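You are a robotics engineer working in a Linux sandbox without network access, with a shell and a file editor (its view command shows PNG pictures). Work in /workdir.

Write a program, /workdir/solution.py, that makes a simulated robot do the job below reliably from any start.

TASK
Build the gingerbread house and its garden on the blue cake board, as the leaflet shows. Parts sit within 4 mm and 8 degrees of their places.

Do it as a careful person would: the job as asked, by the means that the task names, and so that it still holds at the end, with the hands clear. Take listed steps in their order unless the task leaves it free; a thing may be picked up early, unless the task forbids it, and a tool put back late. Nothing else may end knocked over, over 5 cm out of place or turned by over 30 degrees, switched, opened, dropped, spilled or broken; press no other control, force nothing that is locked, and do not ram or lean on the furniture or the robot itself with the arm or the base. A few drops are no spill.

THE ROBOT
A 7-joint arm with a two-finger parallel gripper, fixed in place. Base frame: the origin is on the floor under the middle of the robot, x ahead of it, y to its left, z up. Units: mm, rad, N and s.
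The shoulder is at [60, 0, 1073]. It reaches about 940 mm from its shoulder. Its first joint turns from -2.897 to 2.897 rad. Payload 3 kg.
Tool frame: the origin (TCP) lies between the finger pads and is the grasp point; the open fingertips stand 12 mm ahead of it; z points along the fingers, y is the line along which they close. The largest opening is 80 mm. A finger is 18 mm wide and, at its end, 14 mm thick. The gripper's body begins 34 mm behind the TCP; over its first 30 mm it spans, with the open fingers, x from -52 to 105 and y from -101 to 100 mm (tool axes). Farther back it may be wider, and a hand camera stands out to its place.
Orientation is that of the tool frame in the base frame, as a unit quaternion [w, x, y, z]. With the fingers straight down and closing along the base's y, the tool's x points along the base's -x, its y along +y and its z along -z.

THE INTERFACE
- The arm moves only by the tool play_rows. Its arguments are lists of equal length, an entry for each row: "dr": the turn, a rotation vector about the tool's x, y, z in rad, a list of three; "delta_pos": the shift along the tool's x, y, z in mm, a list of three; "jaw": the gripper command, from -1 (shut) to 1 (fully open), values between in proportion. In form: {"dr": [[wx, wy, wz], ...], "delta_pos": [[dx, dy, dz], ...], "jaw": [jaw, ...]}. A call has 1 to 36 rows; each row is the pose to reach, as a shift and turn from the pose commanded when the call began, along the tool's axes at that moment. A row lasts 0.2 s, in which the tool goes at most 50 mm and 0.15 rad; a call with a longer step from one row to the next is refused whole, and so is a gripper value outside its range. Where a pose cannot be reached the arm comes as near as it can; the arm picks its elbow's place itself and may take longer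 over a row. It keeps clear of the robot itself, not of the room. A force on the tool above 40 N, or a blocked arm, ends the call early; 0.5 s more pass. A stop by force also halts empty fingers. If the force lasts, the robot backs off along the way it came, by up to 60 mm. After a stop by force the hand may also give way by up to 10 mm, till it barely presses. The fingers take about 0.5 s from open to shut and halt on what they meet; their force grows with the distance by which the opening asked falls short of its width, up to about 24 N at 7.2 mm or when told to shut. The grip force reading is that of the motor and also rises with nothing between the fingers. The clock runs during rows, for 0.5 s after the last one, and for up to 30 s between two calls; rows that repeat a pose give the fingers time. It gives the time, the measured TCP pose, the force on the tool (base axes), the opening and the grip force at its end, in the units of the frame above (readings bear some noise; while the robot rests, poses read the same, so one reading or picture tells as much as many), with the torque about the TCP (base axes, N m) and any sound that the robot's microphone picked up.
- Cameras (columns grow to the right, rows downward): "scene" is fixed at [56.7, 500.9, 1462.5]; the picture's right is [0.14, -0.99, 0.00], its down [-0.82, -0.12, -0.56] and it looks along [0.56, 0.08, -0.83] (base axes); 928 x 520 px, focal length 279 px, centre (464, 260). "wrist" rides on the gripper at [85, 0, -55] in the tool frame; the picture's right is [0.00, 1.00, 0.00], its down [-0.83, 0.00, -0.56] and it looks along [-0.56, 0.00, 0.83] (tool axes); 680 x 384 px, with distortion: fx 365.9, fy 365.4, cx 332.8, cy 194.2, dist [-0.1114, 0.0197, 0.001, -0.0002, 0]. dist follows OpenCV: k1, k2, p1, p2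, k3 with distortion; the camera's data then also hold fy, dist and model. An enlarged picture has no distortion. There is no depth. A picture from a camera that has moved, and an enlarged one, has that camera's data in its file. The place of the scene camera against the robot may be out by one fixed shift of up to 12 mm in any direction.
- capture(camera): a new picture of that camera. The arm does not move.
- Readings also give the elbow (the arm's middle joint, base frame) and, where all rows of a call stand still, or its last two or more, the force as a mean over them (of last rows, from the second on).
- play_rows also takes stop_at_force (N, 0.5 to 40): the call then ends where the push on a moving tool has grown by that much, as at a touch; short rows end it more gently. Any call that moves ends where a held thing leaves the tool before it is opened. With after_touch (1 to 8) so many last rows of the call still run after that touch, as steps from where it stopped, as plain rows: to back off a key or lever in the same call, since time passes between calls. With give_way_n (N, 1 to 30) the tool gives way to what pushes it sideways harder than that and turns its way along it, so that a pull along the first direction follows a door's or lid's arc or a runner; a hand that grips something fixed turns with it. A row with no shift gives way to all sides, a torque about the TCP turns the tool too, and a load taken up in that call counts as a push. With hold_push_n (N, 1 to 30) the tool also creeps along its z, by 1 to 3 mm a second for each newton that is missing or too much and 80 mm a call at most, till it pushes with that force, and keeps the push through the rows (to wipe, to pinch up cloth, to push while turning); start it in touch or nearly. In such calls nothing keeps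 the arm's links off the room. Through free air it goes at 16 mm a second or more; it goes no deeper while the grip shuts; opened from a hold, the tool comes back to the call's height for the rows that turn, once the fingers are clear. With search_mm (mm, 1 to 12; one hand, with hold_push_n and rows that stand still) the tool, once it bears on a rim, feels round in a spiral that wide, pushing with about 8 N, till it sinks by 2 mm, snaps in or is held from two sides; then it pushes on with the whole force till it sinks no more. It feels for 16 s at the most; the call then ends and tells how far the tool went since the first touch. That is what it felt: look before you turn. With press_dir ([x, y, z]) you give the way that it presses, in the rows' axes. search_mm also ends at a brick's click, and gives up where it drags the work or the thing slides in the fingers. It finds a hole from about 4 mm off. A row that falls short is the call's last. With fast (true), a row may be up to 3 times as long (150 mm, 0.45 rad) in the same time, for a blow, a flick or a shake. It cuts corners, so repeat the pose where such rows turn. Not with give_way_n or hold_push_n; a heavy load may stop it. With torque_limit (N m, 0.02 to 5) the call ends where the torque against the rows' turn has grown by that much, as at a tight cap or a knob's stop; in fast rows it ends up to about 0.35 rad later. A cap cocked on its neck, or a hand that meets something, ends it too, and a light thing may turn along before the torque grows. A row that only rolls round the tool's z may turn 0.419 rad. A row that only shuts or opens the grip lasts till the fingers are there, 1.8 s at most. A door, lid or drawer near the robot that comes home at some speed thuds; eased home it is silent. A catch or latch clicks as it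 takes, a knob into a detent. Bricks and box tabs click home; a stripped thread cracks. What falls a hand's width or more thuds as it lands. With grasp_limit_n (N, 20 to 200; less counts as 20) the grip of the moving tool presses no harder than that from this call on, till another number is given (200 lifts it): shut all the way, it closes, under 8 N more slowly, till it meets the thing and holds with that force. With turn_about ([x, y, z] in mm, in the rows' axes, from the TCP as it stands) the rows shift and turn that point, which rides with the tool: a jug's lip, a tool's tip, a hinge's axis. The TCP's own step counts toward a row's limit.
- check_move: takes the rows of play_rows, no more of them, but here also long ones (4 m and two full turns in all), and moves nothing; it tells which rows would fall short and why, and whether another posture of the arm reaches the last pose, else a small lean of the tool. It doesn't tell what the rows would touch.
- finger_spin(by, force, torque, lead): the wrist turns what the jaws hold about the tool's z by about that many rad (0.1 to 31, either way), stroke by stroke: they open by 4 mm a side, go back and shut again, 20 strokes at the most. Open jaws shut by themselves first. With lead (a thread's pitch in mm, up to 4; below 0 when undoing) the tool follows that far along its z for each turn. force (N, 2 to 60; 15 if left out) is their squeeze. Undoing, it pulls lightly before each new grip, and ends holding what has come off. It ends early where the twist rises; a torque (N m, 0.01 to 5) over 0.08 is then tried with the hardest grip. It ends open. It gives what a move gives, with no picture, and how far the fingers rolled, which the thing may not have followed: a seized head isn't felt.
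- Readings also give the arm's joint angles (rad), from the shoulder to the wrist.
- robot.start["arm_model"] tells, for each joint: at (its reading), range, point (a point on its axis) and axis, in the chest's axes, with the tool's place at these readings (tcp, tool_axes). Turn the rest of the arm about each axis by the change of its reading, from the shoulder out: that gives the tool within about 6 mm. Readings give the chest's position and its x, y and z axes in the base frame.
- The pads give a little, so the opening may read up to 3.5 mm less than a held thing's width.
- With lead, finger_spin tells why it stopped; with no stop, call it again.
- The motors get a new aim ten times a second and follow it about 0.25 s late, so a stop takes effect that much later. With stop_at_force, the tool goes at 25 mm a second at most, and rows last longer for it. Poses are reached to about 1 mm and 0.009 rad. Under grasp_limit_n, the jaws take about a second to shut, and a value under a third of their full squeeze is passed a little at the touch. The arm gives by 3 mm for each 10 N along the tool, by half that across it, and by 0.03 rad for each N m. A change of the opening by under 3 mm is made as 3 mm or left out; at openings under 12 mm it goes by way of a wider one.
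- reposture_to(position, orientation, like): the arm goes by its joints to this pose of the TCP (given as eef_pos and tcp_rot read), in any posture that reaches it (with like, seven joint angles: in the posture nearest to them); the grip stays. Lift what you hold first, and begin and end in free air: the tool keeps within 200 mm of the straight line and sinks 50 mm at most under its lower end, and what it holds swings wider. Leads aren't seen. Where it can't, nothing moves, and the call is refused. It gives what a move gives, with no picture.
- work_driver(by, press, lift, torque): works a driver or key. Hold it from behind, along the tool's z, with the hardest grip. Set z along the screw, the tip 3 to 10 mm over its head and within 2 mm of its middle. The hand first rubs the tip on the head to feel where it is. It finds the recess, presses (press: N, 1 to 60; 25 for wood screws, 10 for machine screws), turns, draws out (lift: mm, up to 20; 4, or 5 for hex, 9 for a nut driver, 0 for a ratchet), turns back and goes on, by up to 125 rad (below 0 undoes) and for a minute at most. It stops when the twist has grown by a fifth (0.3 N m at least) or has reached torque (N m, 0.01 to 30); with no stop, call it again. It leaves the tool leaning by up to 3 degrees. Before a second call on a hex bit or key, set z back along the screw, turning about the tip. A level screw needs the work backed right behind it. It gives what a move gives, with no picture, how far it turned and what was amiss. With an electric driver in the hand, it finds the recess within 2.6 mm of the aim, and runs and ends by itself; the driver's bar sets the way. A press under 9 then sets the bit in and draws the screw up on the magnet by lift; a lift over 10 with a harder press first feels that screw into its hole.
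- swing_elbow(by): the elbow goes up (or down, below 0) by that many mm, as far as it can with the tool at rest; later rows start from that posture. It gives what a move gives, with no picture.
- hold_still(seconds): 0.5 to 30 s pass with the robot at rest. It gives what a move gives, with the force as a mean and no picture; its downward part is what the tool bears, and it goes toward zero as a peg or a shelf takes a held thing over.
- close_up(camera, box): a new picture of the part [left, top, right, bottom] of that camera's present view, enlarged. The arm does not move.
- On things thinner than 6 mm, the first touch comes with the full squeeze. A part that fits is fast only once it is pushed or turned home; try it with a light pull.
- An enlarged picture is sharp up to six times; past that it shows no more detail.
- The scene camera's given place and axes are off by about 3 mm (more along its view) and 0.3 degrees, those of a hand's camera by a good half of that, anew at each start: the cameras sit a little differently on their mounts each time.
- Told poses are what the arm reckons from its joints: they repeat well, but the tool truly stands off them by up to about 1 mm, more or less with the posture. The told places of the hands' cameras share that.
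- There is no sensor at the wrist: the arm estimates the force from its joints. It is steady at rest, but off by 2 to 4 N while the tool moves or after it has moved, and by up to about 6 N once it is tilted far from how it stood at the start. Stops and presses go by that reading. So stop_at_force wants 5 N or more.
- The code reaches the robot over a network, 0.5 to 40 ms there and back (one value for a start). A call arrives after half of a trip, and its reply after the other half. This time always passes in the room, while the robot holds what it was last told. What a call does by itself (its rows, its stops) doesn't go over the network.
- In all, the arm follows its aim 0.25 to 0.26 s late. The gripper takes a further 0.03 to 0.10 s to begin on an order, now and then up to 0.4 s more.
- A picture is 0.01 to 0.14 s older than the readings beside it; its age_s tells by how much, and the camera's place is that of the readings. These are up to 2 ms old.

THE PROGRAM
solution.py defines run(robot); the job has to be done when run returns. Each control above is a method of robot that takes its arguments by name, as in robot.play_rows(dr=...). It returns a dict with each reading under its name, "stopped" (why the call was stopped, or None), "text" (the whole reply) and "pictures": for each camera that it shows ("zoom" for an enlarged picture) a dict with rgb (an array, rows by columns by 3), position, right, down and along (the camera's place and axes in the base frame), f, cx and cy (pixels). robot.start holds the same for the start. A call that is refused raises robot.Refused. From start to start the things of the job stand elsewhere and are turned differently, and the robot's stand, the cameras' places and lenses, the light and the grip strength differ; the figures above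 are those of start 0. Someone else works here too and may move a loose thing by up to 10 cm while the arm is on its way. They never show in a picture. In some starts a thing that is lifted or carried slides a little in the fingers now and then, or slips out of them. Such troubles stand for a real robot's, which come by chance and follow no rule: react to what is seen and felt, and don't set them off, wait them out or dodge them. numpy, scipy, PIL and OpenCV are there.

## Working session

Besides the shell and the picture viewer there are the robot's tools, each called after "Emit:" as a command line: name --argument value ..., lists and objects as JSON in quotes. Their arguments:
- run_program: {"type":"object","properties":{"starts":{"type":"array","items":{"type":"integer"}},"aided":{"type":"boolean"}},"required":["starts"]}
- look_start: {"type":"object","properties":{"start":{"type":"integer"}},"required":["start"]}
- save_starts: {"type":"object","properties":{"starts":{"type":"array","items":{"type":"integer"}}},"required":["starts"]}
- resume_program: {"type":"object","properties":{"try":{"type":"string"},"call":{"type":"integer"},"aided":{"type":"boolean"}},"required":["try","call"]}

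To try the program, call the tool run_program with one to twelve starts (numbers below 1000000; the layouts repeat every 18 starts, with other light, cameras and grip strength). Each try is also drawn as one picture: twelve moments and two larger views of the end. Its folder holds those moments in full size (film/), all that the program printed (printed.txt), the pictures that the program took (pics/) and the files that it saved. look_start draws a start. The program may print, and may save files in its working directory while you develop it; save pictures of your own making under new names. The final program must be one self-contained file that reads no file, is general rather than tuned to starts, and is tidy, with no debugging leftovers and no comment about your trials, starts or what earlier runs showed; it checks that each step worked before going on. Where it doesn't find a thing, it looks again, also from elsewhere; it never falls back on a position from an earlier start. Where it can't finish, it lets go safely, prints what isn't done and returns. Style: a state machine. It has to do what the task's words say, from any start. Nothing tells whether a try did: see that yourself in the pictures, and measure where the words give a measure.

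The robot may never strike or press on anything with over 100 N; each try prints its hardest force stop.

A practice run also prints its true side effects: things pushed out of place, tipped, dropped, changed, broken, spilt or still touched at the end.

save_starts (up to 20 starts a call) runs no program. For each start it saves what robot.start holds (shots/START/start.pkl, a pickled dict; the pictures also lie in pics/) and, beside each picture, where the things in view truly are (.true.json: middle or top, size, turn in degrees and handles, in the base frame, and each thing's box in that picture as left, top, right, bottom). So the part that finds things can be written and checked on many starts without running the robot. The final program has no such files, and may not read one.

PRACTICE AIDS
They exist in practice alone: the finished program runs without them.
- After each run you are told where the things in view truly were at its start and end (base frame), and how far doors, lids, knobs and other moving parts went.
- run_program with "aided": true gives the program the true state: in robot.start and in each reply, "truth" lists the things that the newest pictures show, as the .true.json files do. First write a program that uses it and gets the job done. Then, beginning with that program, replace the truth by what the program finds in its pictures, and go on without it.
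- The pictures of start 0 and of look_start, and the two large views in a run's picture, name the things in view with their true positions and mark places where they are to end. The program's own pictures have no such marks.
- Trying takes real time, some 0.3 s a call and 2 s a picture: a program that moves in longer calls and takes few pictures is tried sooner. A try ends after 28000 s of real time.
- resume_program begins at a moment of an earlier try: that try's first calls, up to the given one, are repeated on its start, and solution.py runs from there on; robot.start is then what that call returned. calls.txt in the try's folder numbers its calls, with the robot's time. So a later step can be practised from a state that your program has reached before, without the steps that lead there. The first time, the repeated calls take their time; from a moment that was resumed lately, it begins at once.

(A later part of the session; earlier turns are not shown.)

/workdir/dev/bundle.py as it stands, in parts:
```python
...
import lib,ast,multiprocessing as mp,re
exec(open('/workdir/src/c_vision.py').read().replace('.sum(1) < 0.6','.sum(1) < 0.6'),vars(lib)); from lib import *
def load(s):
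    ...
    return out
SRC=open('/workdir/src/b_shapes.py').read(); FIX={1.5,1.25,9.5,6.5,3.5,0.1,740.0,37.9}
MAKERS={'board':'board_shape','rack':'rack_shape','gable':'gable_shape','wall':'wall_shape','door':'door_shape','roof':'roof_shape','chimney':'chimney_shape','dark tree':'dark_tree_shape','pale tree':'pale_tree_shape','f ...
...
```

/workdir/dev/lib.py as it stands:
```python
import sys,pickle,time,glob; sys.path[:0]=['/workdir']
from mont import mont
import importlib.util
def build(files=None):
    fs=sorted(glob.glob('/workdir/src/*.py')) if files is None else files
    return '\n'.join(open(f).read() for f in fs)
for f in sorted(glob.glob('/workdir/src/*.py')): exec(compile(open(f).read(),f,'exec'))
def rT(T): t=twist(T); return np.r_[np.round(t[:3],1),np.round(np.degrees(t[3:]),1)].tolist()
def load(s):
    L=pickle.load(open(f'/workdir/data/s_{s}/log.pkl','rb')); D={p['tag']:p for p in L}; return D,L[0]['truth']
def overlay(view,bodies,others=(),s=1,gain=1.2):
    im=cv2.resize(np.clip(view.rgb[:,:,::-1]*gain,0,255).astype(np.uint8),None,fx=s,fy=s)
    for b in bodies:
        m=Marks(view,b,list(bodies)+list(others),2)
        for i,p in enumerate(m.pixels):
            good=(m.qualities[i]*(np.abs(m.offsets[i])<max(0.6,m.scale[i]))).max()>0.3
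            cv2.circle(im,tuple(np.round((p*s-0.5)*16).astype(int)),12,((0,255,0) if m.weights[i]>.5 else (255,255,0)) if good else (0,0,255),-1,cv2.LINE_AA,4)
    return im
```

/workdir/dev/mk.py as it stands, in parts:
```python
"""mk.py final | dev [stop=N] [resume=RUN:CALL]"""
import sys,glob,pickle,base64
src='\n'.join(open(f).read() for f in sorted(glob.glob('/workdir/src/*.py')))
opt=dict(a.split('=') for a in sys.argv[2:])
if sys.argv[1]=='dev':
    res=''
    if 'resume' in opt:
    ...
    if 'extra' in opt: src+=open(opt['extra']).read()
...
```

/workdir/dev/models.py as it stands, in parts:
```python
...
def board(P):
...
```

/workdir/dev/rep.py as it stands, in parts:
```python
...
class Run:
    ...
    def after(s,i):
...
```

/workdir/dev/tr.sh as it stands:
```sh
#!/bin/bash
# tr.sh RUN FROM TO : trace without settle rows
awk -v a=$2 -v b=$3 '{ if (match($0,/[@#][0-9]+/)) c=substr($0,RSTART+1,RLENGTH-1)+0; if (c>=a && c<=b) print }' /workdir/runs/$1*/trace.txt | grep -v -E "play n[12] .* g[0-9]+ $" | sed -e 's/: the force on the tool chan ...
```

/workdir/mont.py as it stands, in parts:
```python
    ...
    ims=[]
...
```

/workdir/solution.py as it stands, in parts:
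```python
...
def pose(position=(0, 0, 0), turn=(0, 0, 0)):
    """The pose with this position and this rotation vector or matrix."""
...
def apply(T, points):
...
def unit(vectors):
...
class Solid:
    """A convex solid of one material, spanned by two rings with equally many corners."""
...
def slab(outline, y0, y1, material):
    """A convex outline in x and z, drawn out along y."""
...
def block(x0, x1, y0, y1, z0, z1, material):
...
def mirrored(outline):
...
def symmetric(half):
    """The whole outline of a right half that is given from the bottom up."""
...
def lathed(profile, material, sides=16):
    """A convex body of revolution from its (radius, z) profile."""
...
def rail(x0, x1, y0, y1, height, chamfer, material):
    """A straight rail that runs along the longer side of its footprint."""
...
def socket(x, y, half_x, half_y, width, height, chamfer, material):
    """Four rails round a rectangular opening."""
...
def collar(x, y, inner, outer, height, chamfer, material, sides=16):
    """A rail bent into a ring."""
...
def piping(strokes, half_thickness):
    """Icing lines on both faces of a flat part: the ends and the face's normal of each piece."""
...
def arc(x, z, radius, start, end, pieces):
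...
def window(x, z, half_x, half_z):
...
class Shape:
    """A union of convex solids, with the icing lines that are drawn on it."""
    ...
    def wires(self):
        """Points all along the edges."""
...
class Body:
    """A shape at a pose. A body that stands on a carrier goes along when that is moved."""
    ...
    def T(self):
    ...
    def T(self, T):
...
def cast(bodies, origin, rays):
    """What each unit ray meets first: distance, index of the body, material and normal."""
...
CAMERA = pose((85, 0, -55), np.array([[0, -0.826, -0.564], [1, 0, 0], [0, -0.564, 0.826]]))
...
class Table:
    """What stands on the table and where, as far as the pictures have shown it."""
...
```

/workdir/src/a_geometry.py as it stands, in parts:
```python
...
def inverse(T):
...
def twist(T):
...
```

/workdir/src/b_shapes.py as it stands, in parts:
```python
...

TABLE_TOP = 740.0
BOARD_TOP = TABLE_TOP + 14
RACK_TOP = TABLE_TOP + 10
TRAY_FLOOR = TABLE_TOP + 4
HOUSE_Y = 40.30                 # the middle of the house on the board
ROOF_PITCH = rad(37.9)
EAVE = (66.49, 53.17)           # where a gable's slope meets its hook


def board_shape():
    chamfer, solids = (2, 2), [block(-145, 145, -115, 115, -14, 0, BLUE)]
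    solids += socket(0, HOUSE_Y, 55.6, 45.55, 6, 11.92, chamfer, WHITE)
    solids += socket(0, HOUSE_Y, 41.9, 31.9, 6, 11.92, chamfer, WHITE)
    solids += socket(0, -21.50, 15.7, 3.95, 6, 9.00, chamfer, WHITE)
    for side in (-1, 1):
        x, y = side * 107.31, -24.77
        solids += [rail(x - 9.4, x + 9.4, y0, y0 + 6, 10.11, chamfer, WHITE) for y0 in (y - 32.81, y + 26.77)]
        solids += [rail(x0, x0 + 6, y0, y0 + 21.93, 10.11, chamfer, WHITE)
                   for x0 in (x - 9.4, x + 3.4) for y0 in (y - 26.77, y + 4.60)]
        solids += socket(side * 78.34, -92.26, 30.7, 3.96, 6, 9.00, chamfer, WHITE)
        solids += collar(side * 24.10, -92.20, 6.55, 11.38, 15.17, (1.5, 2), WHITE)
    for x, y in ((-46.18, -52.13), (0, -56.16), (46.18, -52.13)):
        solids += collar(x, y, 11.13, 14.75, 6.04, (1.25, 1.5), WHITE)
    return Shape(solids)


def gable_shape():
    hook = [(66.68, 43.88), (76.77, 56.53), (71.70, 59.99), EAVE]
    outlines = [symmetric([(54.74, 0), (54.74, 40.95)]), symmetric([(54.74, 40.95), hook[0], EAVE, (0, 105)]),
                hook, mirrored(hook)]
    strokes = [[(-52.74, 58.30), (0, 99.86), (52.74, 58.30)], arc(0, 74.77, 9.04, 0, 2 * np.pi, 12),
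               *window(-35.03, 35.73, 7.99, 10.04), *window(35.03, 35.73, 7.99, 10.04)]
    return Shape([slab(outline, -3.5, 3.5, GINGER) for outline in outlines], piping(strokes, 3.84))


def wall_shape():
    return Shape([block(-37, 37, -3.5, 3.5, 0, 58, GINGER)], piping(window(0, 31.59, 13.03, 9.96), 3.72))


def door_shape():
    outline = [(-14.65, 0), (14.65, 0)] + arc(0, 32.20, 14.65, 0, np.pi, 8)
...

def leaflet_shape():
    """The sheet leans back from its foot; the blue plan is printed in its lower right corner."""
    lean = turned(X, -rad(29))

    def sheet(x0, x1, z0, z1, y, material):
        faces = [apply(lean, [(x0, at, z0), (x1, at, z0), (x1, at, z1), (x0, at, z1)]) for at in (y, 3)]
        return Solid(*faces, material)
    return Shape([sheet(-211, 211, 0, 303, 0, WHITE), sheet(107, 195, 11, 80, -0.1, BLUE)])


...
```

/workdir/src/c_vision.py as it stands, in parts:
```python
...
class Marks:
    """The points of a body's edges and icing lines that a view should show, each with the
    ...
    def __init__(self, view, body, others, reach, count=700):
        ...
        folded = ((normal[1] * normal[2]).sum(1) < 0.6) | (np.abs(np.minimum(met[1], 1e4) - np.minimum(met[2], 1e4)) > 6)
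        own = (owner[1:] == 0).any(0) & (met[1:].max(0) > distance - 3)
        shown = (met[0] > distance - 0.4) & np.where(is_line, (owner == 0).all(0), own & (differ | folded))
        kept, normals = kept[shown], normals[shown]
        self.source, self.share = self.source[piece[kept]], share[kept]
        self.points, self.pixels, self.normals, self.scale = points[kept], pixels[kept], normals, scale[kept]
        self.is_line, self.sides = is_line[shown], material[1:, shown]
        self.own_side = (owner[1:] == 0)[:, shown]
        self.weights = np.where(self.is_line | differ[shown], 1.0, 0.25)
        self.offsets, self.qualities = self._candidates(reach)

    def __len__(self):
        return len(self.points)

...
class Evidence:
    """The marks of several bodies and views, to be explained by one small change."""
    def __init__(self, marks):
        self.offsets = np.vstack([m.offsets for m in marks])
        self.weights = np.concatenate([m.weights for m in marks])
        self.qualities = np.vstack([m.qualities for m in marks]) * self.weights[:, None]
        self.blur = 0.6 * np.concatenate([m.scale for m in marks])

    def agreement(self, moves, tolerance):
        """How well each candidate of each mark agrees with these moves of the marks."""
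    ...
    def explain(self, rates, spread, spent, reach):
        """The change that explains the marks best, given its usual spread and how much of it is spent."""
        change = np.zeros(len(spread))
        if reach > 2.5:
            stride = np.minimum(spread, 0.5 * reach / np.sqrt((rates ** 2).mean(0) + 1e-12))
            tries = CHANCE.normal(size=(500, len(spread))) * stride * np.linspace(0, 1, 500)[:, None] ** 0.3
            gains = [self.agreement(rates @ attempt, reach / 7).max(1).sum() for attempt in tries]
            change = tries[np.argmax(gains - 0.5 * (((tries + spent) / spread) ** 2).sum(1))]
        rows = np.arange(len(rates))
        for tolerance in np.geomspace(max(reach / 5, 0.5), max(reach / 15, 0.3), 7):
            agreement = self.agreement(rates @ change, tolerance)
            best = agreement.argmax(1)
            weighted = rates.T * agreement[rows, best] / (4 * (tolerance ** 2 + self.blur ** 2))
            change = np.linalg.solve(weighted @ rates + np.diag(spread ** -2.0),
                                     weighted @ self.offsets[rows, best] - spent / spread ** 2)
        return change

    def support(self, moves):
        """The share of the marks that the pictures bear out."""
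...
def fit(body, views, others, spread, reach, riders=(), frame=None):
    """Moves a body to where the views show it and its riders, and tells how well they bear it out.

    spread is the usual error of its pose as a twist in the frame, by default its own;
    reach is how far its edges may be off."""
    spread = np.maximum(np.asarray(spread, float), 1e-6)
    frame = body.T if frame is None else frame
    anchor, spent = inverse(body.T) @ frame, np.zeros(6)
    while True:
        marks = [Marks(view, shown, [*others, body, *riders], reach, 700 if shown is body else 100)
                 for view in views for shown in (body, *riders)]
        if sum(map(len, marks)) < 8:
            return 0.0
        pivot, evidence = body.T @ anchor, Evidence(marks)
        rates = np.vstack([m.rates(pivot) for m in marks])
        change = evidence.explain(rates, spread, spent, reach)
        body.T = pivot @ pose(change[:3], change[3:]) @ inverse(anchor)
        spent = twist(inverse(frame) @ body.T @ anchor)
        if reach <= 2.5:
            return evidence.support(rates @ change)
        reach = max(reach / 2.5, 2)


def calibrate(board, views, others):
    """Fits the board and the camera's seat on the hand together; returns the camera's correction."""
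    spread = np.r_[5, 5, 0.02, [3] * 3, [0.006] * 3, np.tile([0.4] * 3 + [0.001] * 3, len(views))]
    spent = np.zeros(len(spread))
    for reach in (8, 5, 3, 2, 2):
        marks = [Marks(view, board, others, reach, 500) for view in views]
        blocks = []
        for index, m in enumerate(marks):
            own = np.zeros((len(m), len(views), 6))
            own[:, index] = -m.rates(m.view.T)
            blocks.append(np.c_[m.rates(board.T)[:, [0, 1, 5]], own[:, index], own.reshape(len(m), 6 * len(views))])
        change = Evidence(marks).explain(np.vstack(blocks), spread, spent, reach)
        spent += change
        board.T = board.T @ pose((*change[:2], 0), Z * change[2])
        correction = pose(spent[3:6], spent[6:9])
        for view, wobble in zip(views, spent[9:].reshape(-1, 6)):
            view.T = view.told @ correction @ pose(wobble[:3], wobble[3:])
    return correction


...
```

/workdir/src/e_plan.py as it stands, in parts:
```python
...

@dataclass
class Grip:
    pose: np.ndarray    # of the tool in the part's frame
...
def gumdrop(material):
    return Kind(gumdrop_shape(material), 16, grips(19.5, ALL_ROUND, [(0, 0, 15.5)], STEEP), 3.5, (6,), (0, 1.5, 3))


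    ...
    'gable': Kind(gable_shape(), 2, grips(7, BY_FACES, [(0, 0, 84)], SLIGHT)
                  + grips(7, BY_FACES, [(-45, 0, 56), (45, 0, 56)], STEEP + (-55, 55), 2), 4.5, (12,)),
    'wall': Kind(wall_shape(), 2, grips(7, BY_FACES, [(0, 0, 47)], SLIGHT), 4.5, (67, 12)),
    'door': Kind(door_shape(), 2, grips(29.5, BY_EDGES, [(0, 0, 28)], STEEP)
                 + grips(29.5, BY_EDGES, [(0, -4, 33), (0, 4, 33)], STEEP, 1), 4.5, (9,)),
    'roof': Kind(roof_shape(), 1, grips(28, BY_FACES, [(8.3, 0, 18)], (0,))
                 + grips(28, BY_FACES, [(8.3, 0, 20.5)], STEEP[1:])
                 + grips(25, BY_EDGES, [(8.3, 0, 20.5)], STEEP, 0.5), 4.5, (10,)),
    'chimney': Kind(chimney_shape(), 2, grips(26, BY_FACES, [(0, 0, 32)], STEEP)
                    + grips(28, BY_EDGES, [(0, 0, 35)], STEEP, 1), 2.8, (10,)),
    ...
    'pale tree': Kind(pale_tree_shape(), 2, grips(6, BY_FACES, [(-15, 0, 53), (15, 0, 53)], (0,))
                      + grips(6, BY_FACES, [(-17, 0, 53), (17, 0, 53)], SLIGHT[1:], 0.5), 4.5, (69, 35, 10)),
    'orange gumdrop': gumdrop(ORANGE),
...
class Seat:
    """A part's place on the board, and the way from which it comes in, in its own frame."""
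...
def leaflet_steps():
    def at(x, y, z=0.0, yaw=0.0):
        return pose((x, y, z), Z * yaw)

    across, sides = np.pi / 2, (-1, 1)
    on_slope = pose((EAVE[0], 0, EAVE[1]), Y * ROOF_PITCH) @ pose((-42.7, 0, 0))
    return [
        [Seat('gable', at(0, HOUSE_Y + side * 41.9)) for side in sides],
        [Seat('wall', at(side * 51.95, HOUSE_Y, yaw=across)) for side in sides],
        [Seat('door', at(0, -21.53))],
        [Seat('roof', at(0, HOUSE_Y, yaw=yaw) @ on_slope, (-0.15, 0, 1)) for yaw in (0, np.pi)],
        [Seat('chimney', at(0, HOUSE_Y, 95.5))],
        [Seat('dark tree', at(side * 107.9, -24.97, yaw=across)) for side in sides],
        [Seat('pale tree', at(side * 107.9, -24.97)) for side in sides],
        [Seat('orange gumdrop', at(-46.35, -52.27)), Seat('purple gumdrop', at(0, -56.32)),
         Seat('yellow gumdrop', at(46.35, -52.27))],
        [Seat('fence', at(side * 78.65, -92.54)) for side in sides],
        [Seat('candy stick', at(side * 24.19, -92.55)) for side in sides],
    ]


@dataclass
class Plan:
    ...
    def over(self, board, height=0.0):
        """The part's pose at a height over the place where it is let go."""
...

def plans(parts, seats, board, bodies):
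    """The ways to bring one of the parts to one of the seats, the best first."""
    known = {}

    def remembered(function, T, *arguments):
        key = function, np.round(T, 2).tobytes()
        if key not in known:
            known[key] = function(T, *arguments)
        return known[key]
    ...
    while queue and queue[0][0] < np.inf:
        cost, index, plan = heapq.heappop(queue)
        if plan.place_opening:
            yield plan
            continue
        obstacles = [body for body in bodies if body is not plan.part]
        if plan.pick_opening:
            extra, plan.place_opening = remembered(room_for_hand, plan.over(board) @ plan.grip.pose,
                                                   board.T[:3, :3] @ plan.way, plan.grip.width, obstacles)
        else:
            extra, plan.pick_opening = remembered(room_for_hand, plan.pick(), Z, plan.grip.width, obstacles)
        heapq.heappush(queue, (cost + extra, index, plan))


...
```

```bash
cd /workdir; export OMP_NUM_THREADS=1; python3 - <<'E'
s=open('/workdir/src/b_shapes.py').read()
head=s[:s.index("TABLE_TOP = 740.0")]
tail=s[s.index("def leaflet_shape"):]
mid='''TABLE_TOP = 740.0
BOARD_TOP = TABLE_TOP + 14
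RACK_TOP = TABLE_TOP + 10
TRAY_FLOOR = TABLE_TOP + 4
EAVE, RIDGE = (66.5, 53.1), (0, 105)    # the ends of a gable's slope

# Places on the board; x runs along the house's front and y to its back.
HOUSE_Y, DOOR_Y = 40.5, -21.2
TREES = [(-107.5, -24.9), (107.5, -24.9)]
GUMDROPS = [(-46.2, -52.1), (0, -56.1), (46.2, -52.1)]
FENCES = [(-78.4, -92.25), (78.4, -92.25)]
STICKS = [(-24.1, -92.2), (24.1, -92.2)]


def board_shape():
    chamfer, solids = (2, 2), [block(-145, 145, -115, 115, -14, 0, BLUE)]
    solids += socket(0, HOUSE_Y, 55.6, 45.6, 6, 12.5, chamfer, WHITE)
    solids += socket(0, HOUSE_Y, 41.9, 31.9, 6, 12.5, chamfer, WHITE)
    solids += socket(0, DOOR_Y, 15.8, 4.0, 6, 9.4, chamfer, WHITE)
    for x, y in TREES:
        solids += [rail(x - 9.3, x + 9.3, y0, y0 + 6, 10.5, chamfer, WHITE) for y0 in (y - 32.7, y + 26.7)]
        solids += [rail(x0, x0 + 6, y0, y0 + 21.9, 10.5, chamfer, WHITE)
                   for x0 in (x - 9.35, x + 3.35) for y0 in (y - 26.6, y + 4.7)]
    for x, y in FENCES:
        solids += socket(x, y, 30.8, 3.85, 6, 9.4, chamfer, WHITE)
    for x, y in STICKS:
        solids += collar(x, y, 6.5, 11.4, 15.3, (1.5, 2), WHITE)
    for x, y in GUMDROPS:
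        solids += collar(x, y, 11.1, 14.8, 6.8, (1.25, 1.5), WHITE)
    return Shape(solids)


def gable_shape():
    hook = [(66.7, 43.9), (76.8, 56.5), (71.7, 60), EAVE]
    outlines = [symmetric([(54.75, 0), (54.75, 41)]), symmetric([(54.75, 41), hook[0], EAVE, RIDGE]),
                hook, mirrored(hook)]
    strokes = [[(-52.75, 58.3), (0, 99.85), (52.75, 58.3)], arc(0, 74.8, 9, 0, 2 * np.pi, 12),
               *window(-35, 35.7, 8, 10), *window(35, 35.7, 8, 10)]
    return Shape([slab(outline, -3.5, 3.5, GINGER) for outline in outlines], piping(strokes, 3.85))


def wall_shape():
    return Shape([block(-37, 37, -3.5, 3.5, 0, 58, GINGER)], piping(window(0, 31.5, 13, 10), 3.7))


def door_shape():
    outline = [(-14.7, 0), (14.7, 0)] + arc(0, 32.15, 14.7, 0, np.pi, 8)
    strokes = [arc(0, 31.8, 11.1, 0, np.pi, 6), [(0, 10), (0, 35)]]
    return Shape([slab(outline, -3.5, 3.5, CHOCOLATE)], piping(strokes, 3.5))


def roof_shape():
    """A roof panel, lying flat; its x points to the eave."""
    solids = [block(-41.35, 41.35, -60, 60, 0, 6.1, GINGER), block(-4.2, 20.8, -13.6, 13.6, 6.1, 24.8, GINGER),
              block(-6.2, 23, -15.15, 15.15, 24.8, 25.9, WHITE)]
    rows = [[(x + 7 * abs(np.sin(np.pi * k / 4)), 4 * k - 56, 6.95) for k in range(29)]
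            for x in np.arange(-33.9, 30, 15)]
    return Shape(solids, [(a, b, Z) for row in rows for a, b in zip(row, row[1:])])


def chimney_shape():
    leg = [(0, 15), (20.8, 0), (20.8, 16.3), (13.75, 21.6), (0, 21.6)]
    solids = [slab(outline, -12.8, 12.8, RED)
              for outline in (leg, mirrored(leg), symmetric([(13.75, 21.6), (13.75, 43)]))]
    return Shape(solids + [block(-15, 15, -13.9, 13.9, 43, 45.3, WHITE)],
                 piping([[(-11, z), (11, z)] for z in (27, 34)], 13))


def tree_shape(whole, halves, material):
    """A slotted tree, from the outlines of its whole tiers and of the right halves of its slit ones."""
    outlines = [symmetric(half) for half in whole] + halves + [mirrored(half) for half in halves]
    strokes = [[(side * 7.2, z), (side * x, z - 3)] for side in (-1, 1)
               for x, z in ((22, 16.6), (18, 33.5), (14, 53))]
    return Shape([slab(outline, -3, 3, material) for outline in outlines], piping(strokes, 2.8))


def dark_tree_shape():
    return tree_shape([[(26, 0), (26, 10.8), (16.75, 28.3)], [(21.7, 28.3), (19, 34.1)]],
                      [[(3.7, 34.1), (19, 34.1), (12, 48.5), (3.7, 48.5)],
                       [(3.7, 48.5), (16.75, 48.5), (9.35, 70), (3.7, 70)]], DARK_GREEN)


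def pale_tree_shape():
    return tree_shape([[(18.4, 36), (12, 48.5)], [(16.75, 48.5), (9.35, 70), (2.2, 78)]],
                      [[(3.7, 0), (26, 0), (26, 10.8), (16.75, 28.3), (3.7, 28.3)],
                       [(3.7, 28.3), (21.7, 28.3), (18.4, 36), (3.7, 36)]], PALE_GREEN)


def gumdrop_shape(material):
    return Shape(lathed([(9.85, 0), (9.85, 8.5), (9.65, 13.3), (7.2, 18.8)], material))


def fence_shape():
    half = 29.85 / 4
    pickets = half * np.array([-3, -1, 1, 3])
    solids = [slab([(x - half, 0), (x + half, 0), (x + half, 30.4), (x, 34.8), (x - half, 30.4)], -3.5, 3.5, PINK)
              for x in pickets]
    return Shape(solids, piping([[(-27, 20.5), (27, 20.5)]] + [[(x, 9), (x, 29)] for x in pickets], 4))


def stick_shape():
    return Shape(lathed([(6, 0), (6, 56)], WHITE))


# The rack's slots, from the door's: for each kind of part their half length, half width and places.
RACK_SLOTS = {
    'gable': (57, 5.1, [(-68, 212), (-108, 265)]),
    'wall': (39.1, 5.1, [(-32, 159), (-144, 159)]),
    'door': (17, 5.1, [(0, 0)]),
    'dark tree': (27.9, 4.7, [(-78, 53), (-168, 53)]),
    'pale tree': (27.9, 4.7, [(-78, 106), (-168, 106)]),
    'fence': (32, 5.1, [(-78, 0), (-168, 0)]),
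    'candy stick': (7.1, 7.1, [(0, 53), (0, 106)]),
}


def rack_shape():
    solids = [block(-212.65, 36.55, -24.85, 294.4, -10, 0, WOOD)]
    for half_x, half_y, places in RACK_SLOTS.values():
        for x, y in places:
            solids += (collar(x, y, half_x, 12.1, 12.1, (1.5, 2), WOOD, 12) if half_x == half_y
                       else socket(x, y, half_x, half_y, 5, 10.6, (1.5, 2), WOOD))
    return Shape(solids)


def tray_shape():
    rim = [(0, 0), (2, 0), (8, 9.5), (6.5, 12), (3, 12), (0, 4)]
    mitres = [[(x * (105.5 + out), y * (149.5 + out), z) for out, z in rim]
              for x, y in ((1, 1), (-1, 1), (-1, -1), (1, -1), (1, 1))]
    return Shape([block(-106, 106, -150, 150, 0, 4, CREAM)]
                 + [Solid(a, b, STEEL) for a, b in zip(mitres, mitres[1:])])


'''
open('/workdir/src/b_shapes.py','w').write(head+mid+tail)

p='/workdir/src/e_plan.py'; s=open(p).read()
old=s[s.index("    across, sides = np.pi / 2"):s.index("@dataclass\nclass Plan")]
new='''    across, sides = np.pi / 2, (-1, 1)
    pitch = np.arctan2(RIDGE[1] - EAVE[1], EAVE[0])
    on_slope = pose((EAVE[0], 0, EAVE[1]), Y * pitch) @ pose((-42.7, 0, 0))
    return [
        [Seat('gable', at(0, HOUSE_Y + side * 41.75)) for side in sides],
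        [Seat('wall', at(side * 51.75, HOUSE_Y, yaw=across)) for side in sides],
        [Seat('door', at(0, DOOR_Y))],
        [Seat('roof', at(0, HOUSE_Y, yaw=yaw) @ on_slope, (-0.15, 0, 1)) for yaw in (0, np.pi)],
        [Seat('chimney', at(0, HOUSE_Y, 96.4))],
        [Seat('dark tree', at(*place, yaw=across)) for place in TREES],
        [Seat('pale tree', at(*place)) for place in TREES],
        [Seat(colour + ' gumdrop', at(*place)) for colour, place in zip(('orange', 'purple', 'yellow'), GUMDROPS)],
        [Seat('fence', at(*place)) for place in FENCES],
        [Seat('candy stick', at(*place)) for place in STICKS],
    ]


'''
s=s.replace(old,new)
s=s.replace('''def plans(parts''','''def hidden_share(body, T, obstacles):
    """How much of a body the obstacles hide from the camera when the tool is at T."""
    origin = (T @ CAMERA)[:3, 3]
    sight = apply(body.T, body.shape.wires[::4]) - origin
    return np.mean(cast(obstacles, origin, unit(sight))[0] < np.linalg.norm(sight, axis=1))


def plans(parts''')
s=s.replace('''                                                   board.T[:3, :3] @ plan.way, plan.grip.width, obstacles)
''','''                                                   board.T[:3, :3] @ plan.way, plan.grip.width, obstacles)
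            if extra < np.inf:
                raised = Body(plan.part.shape, plan.over(board, plan.part.kind.gates[-1] + 3))
                extra += 6 * hidden_share(raised, raised.T @ plan.grip.pose, obstacles)
''')
s=s.replace("4.5, (12,))","4.5, (12.5,))").replace("(67, 12)","(68, 12.5)").replace("4.5, (9,))","4.5, (9.5,))").replace("4.5, (10,)),\n    'pale","4.5, (10.5,)),\n    'pale").replace("(69, 35, 10)","(70, 35, 10.5)").replace("3.5, (6,)","3.5, (7,)").replace("(15,)","(15.5,)")
open(p,'w').write(s)
E
python3 dev/mk.py dev; python3 -c "
exec(open('/workdir/solution.py').read()); Table(); leaflet_steps()"
```

```text
1556 lines
```

Emit:
run_program --starts '[3]' --aided true

```text
start 3: the program ran to its end; ended at 286 s after 225 calls; force stops 0; side effects: house side1 is still touched; picture: runs/014_start3/film.png
truly, at the start (base frame, mm): cake board middle [477.0, 347.0, 754.0], turned -44.0 degrees; gingerbread gable middle [325.0, 592.0, 802.0], turned -44.0 degrees; gingerbread wall middle [233.0, 607.0, 779.0], turned -44.0 degrees; gingerbread roof middle [706.0, 198.0, 757.0], turned -50.0 degrees; dark tree biscuit middle [142.0, 548.0, 785.0], turned -44.0 degrees; pale tree biscuit middle [179.0, 586.0, 789.0], turned -44.0 degrees; fence wafer middle [105.0, 510.0, 767.0], turned -44.0 degrees; candy stick middle [263.0, 431.0, 778.0], turned -44.0 degrees; gingerbread gable middle [333.0, 658.0, 802.0], turned -44.0 degrees; gingerbread wall middle [314.0, 529.0, 779.0], turned -44.0 degrees; gingerbread roof middle [777.0, 114.0, 757.0], turned -50.0 degrees; dark tree biscuit middle [207.0, 485.0, 785.0], turned -44.0 degrees; pale tree biscuit middle [244.0, 523.0, 789.0], turned -44.0 degrees; fence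 wafer middle [170.0, 447.0, 767.0], turned -44.0 degrees; candy stick middle [300.0, 469.0, 778.0], turned -44.0 degrees; chocolate door middle [226.0, 393.0, 773.0], turned -44.0 degrees
truly, at the end (base frame, mm): cake board middle [477.0, 347.0, 754.0], turned -44.0 degrees; gingerbread gable middle [441.0, 311.0, 770.0], turned -45.0 degrees; gingerbread wall middle [233.0, 607.0, 779.0], turned -44.0 degrees; gingerbread roof middle [706.0, 198.0, 757.0], turned -50.0 degrees; dark tree biscuit middle [142.0, 548.0, 785.0], turned -44.0 degrees; pale tree biscuit middle [179.0, 586.0, 789.0], turned -44.0 degrees; fence wafer middle [105.0, 510.0, 767.0], turned -44.0 degrees; candy stick middle [263.0, 431.0, 778.0], turned -44.0 degrees; gingerbread gable middle [534.0, 405.0, 812.0], turned -44.0 degrees; gingerbread wall middle [528.0, 327.0, 800.0], turned -134.0 degrees; gingerbread roof middle [777.0, 114.0, 757.0], turned -50.0 degrees; dark tree biscuit middle [207.0, 485.0, 785.0], turned -44.0 degrees; pale tree biscuit middle [244.0, 523.0, 789.0], turned -44.0 degrees; fence wafer middle [170.0, 447.0, 767.0], turned -44.0 degrees; candy stick middle [299.0, 469.0, 778.0], turned -44.0 degrees; chocolate door middle [226.0, 392.0, 773.0], turned -44.0 degrees
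Not done: wall, wall, door, roof, roof, chimney, dark tree, dark tree, pale tree, pale tree, orange gumdrop, purple gumdrop, yellow gumdrop, fence, fence, candy stick, candy stick
real 377 s, sim 286 s, calls 225
```

```bash
cd /workdir; dev/tr.sh 014 0 100 | grep -v "^   #.*g0 $"
```

```text
FIND_BOARD @0 t0 real0 
  locate board [1] True 0.55 [479.4 352.7 754.0|0 0 -43.6]  err[2.4,5.7,0.6] 0 t0
  locate board [5] True 0.76 [478.1 345.9 754.0|0 0 -44.2]  err[1.1,-1.1,0.6] -0 t0
FIND_LEAFLET @5 t7 real7 
  locate leaflet [5,8] True 0.71 [591.1 495.6 740.0|0 0 -43.2] 
CALIBRATE_CAMERA @8 t12 real12 
  fit board [5,11,14,17] 0.63 [-0.7 0.4 0|0 0 0] err[0.9,-0.4,0.6] -0 t0
SURVEY @17 t30 real23 
  locate rack [5,20,23] True 0.67 [225.4 391.8 750.0|0 0 -44.4] 
  locate roof [5,20,23] True 0.71 [704.9 196.5 747.4|0 0 -50.0]  err[-1.1,-1.5,3.3] 0 t0
  locate roof [5,20,23] True 0.68 [774.7 112.3 748.3|0 0 -50.0]  err[-2.3,-1.7,4.2] 0 t0
  locate chimney [5,20,23] True 0.61 [606.1 41.7 747.9|0 0 76.8] 
  locate orange gumdrop [5,20,23] True 0.94 [636.2 130.7 747.1|0 0 149.1] 
  locate purple gumdrop [5,20,23] True 0.95 [704.2 59.8 748.4|0 0 -131.9] 
  locate yellow gumdrop [5,20,23] True 0.87 [545.6 118.9 746.8|0 0 -86.8] 
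  locate tray [5,20,23] True 0.51 [680.1 103.3 740.0|0 0 -50.0] 
CHOOSE @23 t40 real48 
APPROACH @24 t40 real56 gable grip [0 0 87.0|0 0 180.0] open 21/21 drop 0 try 0
  fit rack [28] 0.75 [-0.1 -0.2 1.2|-0.1 0 0]
  fit gable [28] 0.98 [-0.1 0 0|-0.1 0 0] err[0.1,-1.2,1.4] -0 t0
GRASP @28 t65 real60 
  fit gable [28,30] 0.98 [0.2 0.1 -0.1|0 0 0] err[0.3,-1.3,1.3] -0 t0
   #36 play n3 d[0,0,0] f[-0.8,-0.3,1.3] w5.9 g14 
LIFT @36 t75 real68 
   #37 play n6 d[0.1,0,-16.0] f[-0.9,-0.2,0.1] w5.9 g14 
CARRY @38 t77 real71 
   #40 play n15 d[279.1,68.1,1.5] f[-1.6,0,-1.3] w5.9 g15 
  fit board [41] 0.76 [0.5 -0.5 0.3|0 0 0] err[-0.1,-1.0,0.9] -0 t0
  fit gable [41] 0.79 [-0.1 -0.4 0.2|-0.1 -0.1 0.1] err[0.1,-0.6,0.8] -1 t0
INSERT @41 t81 real76 
   #42 play n6 d[0.7,1.0,20.5] f[-1.0,0.3,0] w5.9 g14 
  fit board [43] 0.75 [-0.1 0.1 0.6|0 0 0] err[0,-0.8,1.2] -0 t0
  fit gable [43] 0.72 [0 0.1 0.1|0 0 0.1] err[0.7,-0.8,0.2] -0 t0
   #47 play n12 d[0.4,-0.2,16.7] f[-1.1,-1.5,2.2] w5.9 g14 
RELEASE @47 t89 real86 gable off [-0.6 0.4 0.2|0.3 0.4 0]
CHECK @50 t94 real90 gable off [0 0 0|0 0 0]
  fit board [51] 0.75 [-0.2 0.2 0.3|0 0 0] err[0,-0.6,0.9] -0 t0
  fit gable [51] 0.97 [-0.7 0.7 -5.6|-0.1 0.2 0] err[0.3,-0.6,-4.9] -0 t0
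CHOOSE @51 t94 real91 
APPROACH @52 t94 real91 gable grip [0 0 87.0|0 0 180.0] open 21/21 drop 0 try 0
  fit rack [56] 0.77 [-0.2 0 1.1|0 0 0]
  fit gable [56] 0.95 [0.1 -0.1 0|-0.1 0 0] err[0.6,-1.4,1.5] -0 t0
GRASP @56 t99 real95 
  fit gable [56,58] 0.96 [-0.1 0.1 -0.1|0 0 0] err[0.6,-1.3,1.4] -0 t0
   #61 play n3 d[0,0,0] f[-1.7,0.4,2.0] w6.3 g14 
LIFT @61 t106 real101 
   #62 play n6 d[0,0,-16.0] f[-0.4,-1.6,-0.7] w6.3 g14 
CARRY @63 t109 real105 
   #65 play n16 d[319.6,39.8,0.5] f[-0.3,-0.3,-0.8] w6.3 g14 
  fit board [66] 0.54 [0.1 -0.6 0.4|0 0 -0.2] err[-0.4,-1.2,1.0] -0 t0
  fit gable [66] 0.97 [0 0 0.6|-0.1 -0.4 0.1] err[0.6,-0.8,0.4] -0 t0
INSERT @66 t113 real111 
   #67 play n6 d[-0.2,0.8,21.9] f[-1.4,-0.2,-0.2] w6.3 g14 
  fit board [68] 0.52 [-0.1 0.2 0.7|0 0 0] err[-0.3,-1.0,1.3] -0 t0
  fit gable [68] 0.95 [0.1 0 0.7|0 -0.4 0] err[-0.2,-1.3,-0.6] -0 t0
   #72 play n12 d[-0.1,-0.3,17.0] f[-1.7,0.5,0.1] w6.3 g14 stopped in row 8
  fit board [74] 0.50 [0 -0.1 0.4|0 0 0] err[-0.4,-1.0,1.0] -0 t0
  fit gable [74] 0.97 [0.1 0.2 0.8|-0.1 -0.4 0.1] err[-0.1,-0.7,-1.3] -1 t1
   #78 play n12 d[-0.3,0.4,17.2] f[-0.5,0.2,-0.6] w6.3 g13 stopped in row 7
  fit board [80] 0.51 [0.3 0 0.5|0 0 0] err[-0.2,-1.3,1.2] -0 t0
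  fit gable [80] 0.97 [0.3 0 0.9|0 -0.3 -0.1] err[0.3,-0.8,-1.8] -0 t1
   #84 play n12 d[-0.6,-0.2,16.6] f[-1.4,0.5,-0.4] w6.3 g14 stopped in row 10
   #85 play n3 d[0.4,0.5,-9.0] f[-0.9,0.2,-2.0] w6.3 g14 
  fit board [86] 0.51 [0 0 0.9|0 0 0] err[-0.3,-1.2,1.5] -0 t0
  fit gable [86] 0.97 [-0.2 0 0.8|0 -0.5 -0.1] err[0.3,-1.6,-2.8] -0 t1
   #90 play n11 d[-0.6,-0.5,15.6] f[-2.6,1.0,0.7] w6.3 g13 stopped in row 10
   #91 play n3 d[1.8,0.4,-10.5] f[-1.2,-1.2,-0.8] w6.3 g13 
  fit board [92] 0.51 [0.9 -0.1 0.6|0 0 -0.1] err[0.3,-1.9,1.3] -0 t0
  fit gable [92] 0.94 [-0.2 0.1 0.7|0 -0.4 0] err[-0.6,-0.8,-4.0] 0 t1
   #96 play n12 d[-0.6,-0.2,16.8] f[-1.3,-0.6,-0.6] w6.3 g14 stopped in row 11
   #97 play n3 d[1.3,0,-10.5] f[-1.6,-0.3,-1.2] w6.3 g14 
  fit board [98] 0.52 [-0.9 0.2 0.5|0 0 0.1] err[-0.2,-1.1,1.2] -0 t0
  fit gable [98] 0.93 [-0.3 -0.1 0.6|0 -0.4 0] err[-0.9,0.3,-4.1] -0 t3
```

```bash
cd /workdir; export OMP_NUM_THREADS=1; dev/tr.sh 014 100 160 | grep -v "^   #.*g0 $"; python3 - <<'E'
import sys; sys.path[:0]=['/workdir/dev']
from rep import *
r=Run('014')
for i,e in r.V.items():
    if 50<i<150 and e[10]: print(i,[(t['centre'],t['yaw'],t['tilt']) for t in e[10] if 'gable' in t['name'] and t['centre'][0]>400])
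E
```

```text
   #102 play n12 d[-1.1,0.2,16.7] f[-1.6,-0.4,0.4] w6.3 g14 stopped in row 12
   #103 play n3 d[0.4,0.4,-11.7] f[-1.4,0.1,-0.5] w6.3 g13 
  fit board [104] 0.52 [0.2 -0.1 0.6|0 0 0] err[-0.2,-1.3,1.3] -0 t0
  fit gable [104] 0.92 [-0.1 -0.2 0.4|0 -0.1 0] err[-1.4,0.8,-5.0] -0 t4
   #108 play n12 d[-0.6,-0.3,16.6] f[-1.1,0.4,-1.5] w6.3 g13 stopped in row 12
   #109 play n4 d[0.9,0.6,-13.0] f[-1.1,0.7,-2.2] w6.3 g13 
  fit board [110] 0.49 [-0.9 0 0.5|0 0 0.3] err[-0.8,-0.6,1.2] -0 t0
  fit gable [110] 0.92 [-0.1 0 0.4|0 -0.1 0] err[-1.8,0.1,-5.4] -0 t4
   #114 play n12 d[-1.6,1.0,17.0] f[-1.7,0.3,0.3] w6.3 g14 stopped in row 12
RELEASE @114 t167 real184 gable off [-0.4 -0.3 1.5|0 0.1 0.1]
CHECK @117 t172 real187 gable off [0 0 0|0 0 0]
  fit board [118] 0.64 [0.1 -0.1 -0.2|0 0 -0.2] err[-0.8,-0.8,0.5] -0 t0
  fit gable [118] 0.95 [1.3 -0.2 -0.5|-0.1 -1.7 0.1] err[-0.7,0.2,-6.2] -0 t7
CHOOSE @118 t172 real188 
APPROACH @119 t172 real189 wall grip [0 0 50.0|0 0 180.0] open 21/21 drop 0 try 0
  fit rack [123,124] 0.75 [0.4 0 1.0|-0.1 0 0]
  fit wall [123,124] 0.84 [-0.2 0.3 0|0.3 0 -0.1] err[0.8,-1.3,0.8] -1 t0
GRASP @124 t177 real192 
  fit wall [123,124,126] 0.85 [-0.2 0.2 -0.1|0.2 0 0.1] err[0.8,-1.1,0.7] -1 t0
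   #131 play n3 d[0,0,0] f[-0.8,-0.4,0.6] w6.1 g21 
LIFT @131 t185 real199 
   #132 play n6 d[0,0,-16.0] f[-0.6,-0.1,-0.5] w6.1 g20 
CARRY @133 t188 real203 
   #135 play n25 d[294.6,-25.3,-55.7] f[-0.5,-0.9,-0.1] w5.9 g21 
  fit board [136,137] 0.54 [-0.3 0.4 0|0 0 -0.1] err[-0.7,-0.3,0.6] -0 t0
  fit wall [136,137] 0.91 [-0.7 0.2 0.7|0.1 -0.3 0.1] err[-0.8,0.1,-0.3] 0 t0
INSERT @137 t193 real211 
   #138 play n6 d[0.6,0,21.7] f[-1.5,0.3,-0.5] w5.9 g21 
  fit board [139,140] 0.53 [-0.1 0.1 0.3|0 0 0] err[-0.7,-0.2,1.0] -0 t0
  fit wall [139,140] 0.86 [-1.2 0.3 0.3|0.2 -1.0 0.1] err[0.2,1.7,-0.1] -1 t0
   #144 play n5 d[0.3,0.6,7.3] f[-1.5,-0.3,1.4] w5.9 g21 
   #145 play n13 d[-1.5,0.3,49.1] f[-2.3,-1.1,0.1] w5.9 g14 stopped in row 3
  fit board [146,147] 0.64 [0.1 0.2 0.4|-0.1 0 0.1] err[-0.5,-0.1,1.0] -0 t0
  fit wall [146,147] 0.88 [-1.5 0 0.1|0.2 -0.7 -0.2] err[2.3,2.6,-0.8] -0 t3
   #148 play n3 d[-0.6,-0.5,47.4] f[2.0,0.9,1.9] w5.9 g15 
   #151 play n12 d[0,-0.2,16.9] f[-2.2,-0.9,0.8] w5.9 g14 stopped in row 9
   #152 play n3 d[0.4,-0.5,-8.6] f[-0.7,-0.4,-0.8] w5.9 g15 
  fit board [153] 0.53 [-0.4 -0.1 0.5|0 0 -0.1] err[-1.0,0.1,1.2] -0 t0
  fit wall [153] 0.79 [0.2 0.2 -0.4|0.1 0.2 -0.2]
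   #157 play n12 d[-1.0,0.3,17.2] f[-1.7,0.4,-1.1] w5.9 g14 stopped in row 9
   #158 play n3 d[0.3,-0.2,-8.5] f[-1.7,-0.6,-0.4] w5.9 g14 
  fit board [159] 0.34 [0.3 0.1 0.2|0 0 0] err[-0.7,0,0.8] -0 t0
51 [([476.0, 347.0, 806.0], -44.0, 0)]
56 [([476.0, 347.0, 806.0], -44.0, 0)]
58 [([476.0, 347.0, 806.0], -44.0, 0)]
66 [([476.0, 347.0, 806.0], -44.0, 0), ([534.0, 406.0, 844.0], -44.0, 0)]
68 [([476.0, 347.0, 806.0], -44.0, 0), ([534.0, 406.0, 822.0], -44.0, 0)]
74 [([476.0, 347.0, 806.0], -44.0, 0), ([535.0, 405.0, 823.0], -44.0, 1)]
80 [([476.0, 347.0, 806.0], -44.0, 0), ([534.0, 406.0, 824.0], -44.0, 1)]
86 [([476.0, 347.0, 806.0], -44.0, 0), ([534.0, 406.0, 824.0], -44.0, 1)]
92 [([476.0, 347.0, 806.0], -44.0, 0), ([535.0, 405.0, 826.0], -44.0, 1)]
98 [([476.0, 347.0, 806.0], -44.0, 0), ([536.0, 403.0, 827.0], -44.0, 3)]
104 [([476.0, 347.0, 806.0], -44.0, 0), ([536.0, 404.0, 827.0], -44.0, 4)]
110 [([476.0, 347.0, 806.0], -44.0, 0), ([536.0, 404.0, 828.0], -44.0, 4)]
118 [([476.0, 347.0, 806.0], -44.0, 0), ([534.0, 405.0, 812.0], -44.0, 7)]
123 [([476.0, 347.0, 806.0], -44.0, 0), ([534.0, 405.0, 812.0], -44.0, 7)]
124 [([476.0, 347.0, 806.0], -44.0, 0), ([534.0, 405.0, 812.0], -44.0, 7)]
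126 [([476.0, 347.0, 806.0], -44.0, 0), ([534.0, 405.0, 812.0], -44.0, 7)]
136 [([476.0, 347.0, 806.0], -44.0, 0), ([534.0, 405.0, 812.0], -44.0, 7)]
137 [([476.0, 347.0, 806.0], -44.0, 0), ([534.0, 405.0, 812.0], -44.0, 7)]
139 [([476.0, 347.0, 806.0], -44.0, 0), ([534.0, 405.0, 812.0], -44.0, 7)]
140 [([476.0, 347.0, 806.0], -44.0, 0), ([534.0, 405.0, 812.0], -44.0, 7)]
146 [([476.0, 347.0, 806.0], -44.0, 0), ([534.0, 405.0, 812.0], -44.0, 7)]
147 [([476.0, 347.0, 806.0], -44.0, 0), ([534.0, 405.0, 812.0], -44.0, 7)]
```

View /workdir/runs/014_start3/film.png

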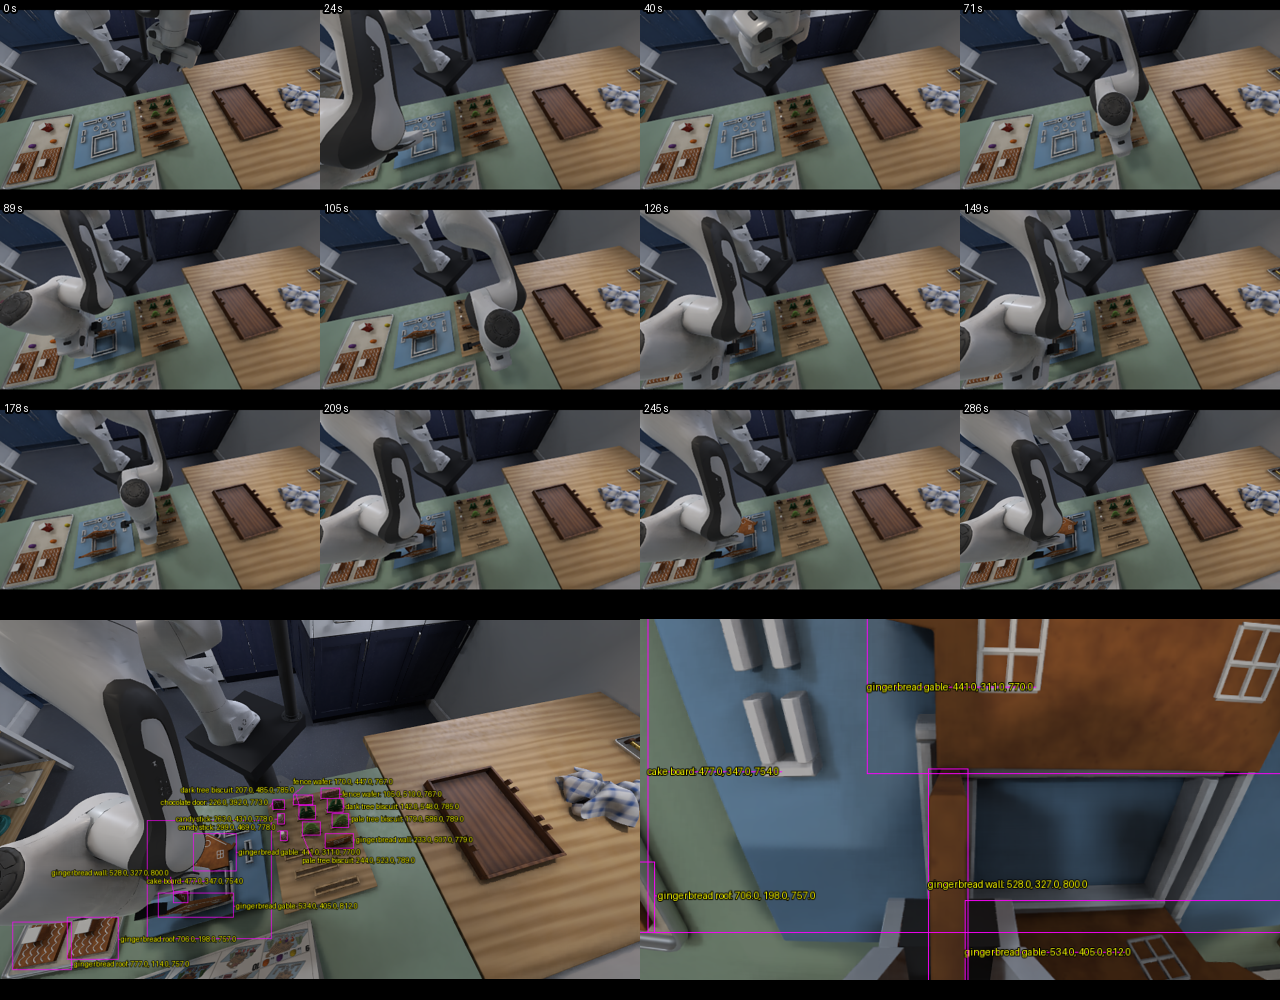

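```bash
cd /workdir; export OMP_NUM_THREADS=1; python3 - <<'E'
p='/workdir/src/c_vision.py'; s=open(p).read()
s=s.replace('''        self.weights = np.where(self.is_line | differ[shown], 1.0, 0.25)
''','''        self.weights = np.where(self.is_line | differ[shown], 1.0, 0.25)
        # The marks of one edge share its error, so a long edge tells little more than a short one.
        self.shares = 1 / (1 + np.bincount(self.source)[self.source] / 15) if len(kept) else np.zeros(0)
        self.outward = (self.own_side[0] * 1.0 - self.own_side[1]) * ~self.is_line
''')
s=s.replace('''        self.blur = 0.6 * np.concatenate([m.scale for m in marks])
''','''        self.shares = np.concatenate([m.shares for m in marks])
        self.blur = 0.6 * np.concatenate([m.scale for m in marks])
''')
s=s.replace('''            weighted = rates.T * agreement[rows, best] / (4 * (tolerance ** 2 + self.blur ** 2))''','''            weighted = rates.T * agreement[rows, best] * self.shares / (2 * (tolerance ** 2 + self.blur ** 2))''')
old=s[s.index("    spread = np.maximum(np.asarray(spread, float), 1e-6)"):s.index("def calibrate(")]
new='''    # The seventh unknown is how much fatter than its shape the body looks.
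    spread = np.r_[np.maximum(spread, 1e-6), 0.3]
    frame = body.T if frame is None else frame
    anchor, spent = inverse(body.T) @ frame, np.zeros(7)
    while True:
        marks = [Marks(view, shown, [*others, body, *riders], reach, 700 if shown is body else 100)
                 for view in views for shown in (body, *riders)]
        if sum(map(len, marks)) < 8:
            return 0.0
        pivot, evidence = body.T @ anchor, Evidence(marks)
        rates = np.vstack([np.c_[m.rates(pivot), m.outward] for m in marks])
        change = evidence.explain(rates, spread, spent, reach)
        body.T = pivot @ pose(change[:3], change[3:6]) @ inverse(anchor)
        spent[:6] = twist(inverse(frame) @ body.T @ anchor)
        if reach <= 2.5:
            return evidence.support(rates @ change)
        reach = max(reach / 2.5, 2)


'''
s=s.replace(old,new); open(p,'w').write(s)
E
cat > /tmp/c.py <<'E'
import sys; sys.path[:0]=['/workdir/dev']
from rep import *
import lib
r=Run('014')
def bias(b,vs,others):
    ms=[Marks(v,b,others,2) for v in vs]; E=Evidence(ms); o=np.concatenate([m.outward for m in ms]); sc=np.concatenate([m.scale for m in ms]); a=E.agreement(np.zeros(len(o)),0.5); k=a.argmax(1); i=np.arange(len(k)); w=a[i,k]*abs(o)
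    return '%.2f mm (px %.2f)'%((w*o*E.offsets[i,k]).sum()/w.sum(),np.median(sc))
# in-hand from the first prior
for first,ids,k in ((41,[[41],[43]],5),(66,[[66],[68],[74],[80],[92],[104]],6),(136,[[136,137],[139,140],[146,147]],None)):
    snap=r.V[first][9]; k=[i for i,e in enumerate(snap) if e[1]==-1][0]; local=snap[k][0]
    for g in ids:
        vs=[r.view(i) for i in g]; t=r.after(g[0]); b=t.bodies[k]; H=r.V[g[0]][5]
        out=[]
        for sp in ((0.5,0.3,0.5,0.004,0.01,0.004),(3,0.3,3,0.004,0.06,0.004)):
            b.T=H@local; s=fit(b,vs,t.bodies,sp,2.5 if sp[0]<1 else 5,frame=H); out.append('%.2f %s'%(s,rT(inverse(H)@b.T@inverse(local))))
        b.T=H@local; print(b.name,g,*out,bias(b,vs,t.bodies))
t=r.after(51); b=t.bodies[5]; T=r.V[51][9][5][0]; b.local=T; print(fit(b,[r.view(51)],t.bodies,(1.5,1.5,1.5,.03,.03,.03),4),rT(inverse(T)@b.local))
t=r.after(118); b=t.bodies[6]; T=r.V[118][9][6][0]; b.local=T; print(fit(b,[r.view(118)],t.bodies,(3,1.5,4,.03,.08,.03),10),rT(inverse(T)@b.local))
E
python3 /tmp/c.py;  python3 dev/rep.py 014 2 1 66 r68 139 140
```

```text
gable [41] 0.97 [0.4, 0.1, 0.1, -0.1, 0.2, 0.1] 0.97 [0.3, 0.0, 1.9, -0.1, 0.0, 0.1] -0.43 mm (px 0.26)
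gable [43] 0.97 [0.4, 0.2, 0.1, -0.1, 0.1, 0.2] 0.97 [0.2, 0.2, 2.0, -0.1, -0.1, 0.2] -0.22 mm (px 0.26)
gable [66] 0.97 [0.4, 0.2, 0.1, -0.1, 0.1, 0.2] 0.98 [0.5, 0.2, 1.8, -0.1, -0.6, 0.2] -0.15 mm (px 0.26)
gable [68] 0.97 [0.3, 0.2, 0.1, -0.1, 0.1, 0.2] 0.98 [0.3, 0.2, 1.5, -0.1, -0.2, 0.2] -0.22 mm (px 0.26)
gable [74] 0.97 [0.5, 0.4, 0.1, -0.1, 0.2, 0.2] 0.98 [0.6, 0.4, 1.7, -0.1, -0.4, 0.2] 0.01 mm (px 0.26)
gable [80] 0.95 [0.5, 0.3, 0.1, -0.1, 0.2, 0.2] 0.95 [0.5, 0.3, 1.8, -0.1, -0.2, 0.2] -0.14 mm (px 0.26)
gable [92] 0.97 [0.0, 0.3, 0.1, -0.1, -0.1, 0.2] 0.98 [-0.0, 0.3, 1.6, -0.1, -0.6, 0.2] -0.08 mm (px 0.26)
gable [104] 0.97 [0.5, 0.1, 0.1, -0.1, 0.2, 0.1] 0.98 [0.4, 0.1, 1.5, -0.1, 0.2, 0.1] -0.27 mm (px 0.26)
wall [136, 137] 0.93 [0.1, 0.1, 0.1, -0.0, 0.1, 0.1] 0.93 [-0.3, 0.1, 1.6, -0.0, -0.5, 0.1] -0.44 mm (px 0.23)
wall [139, 140] 0.96 [0.2, 0.2, 0.2, -0.0, 0.2, 0.1] 0.96 [-0.7, 0.2, 1.5, -0.0, 0.6, 0.1] -0.40 mm (px 0.23)
wall [146, 147] 0.97 [-0.2, 0.1, -0.1, 0.1, 0.3, 0.1] 0.95 [-2.1, 0.1, 1.5, 0.0, 1.9, 0.1] -0.43 mm (px 0.23)
0.9634103094353322 [-0.4, 0.3, 0.7, -0.2, 0.4, 0.1]
0.9478840187742985 [3.0, -0.3, 1.6, -0.1, -3.0, 0.2]
```

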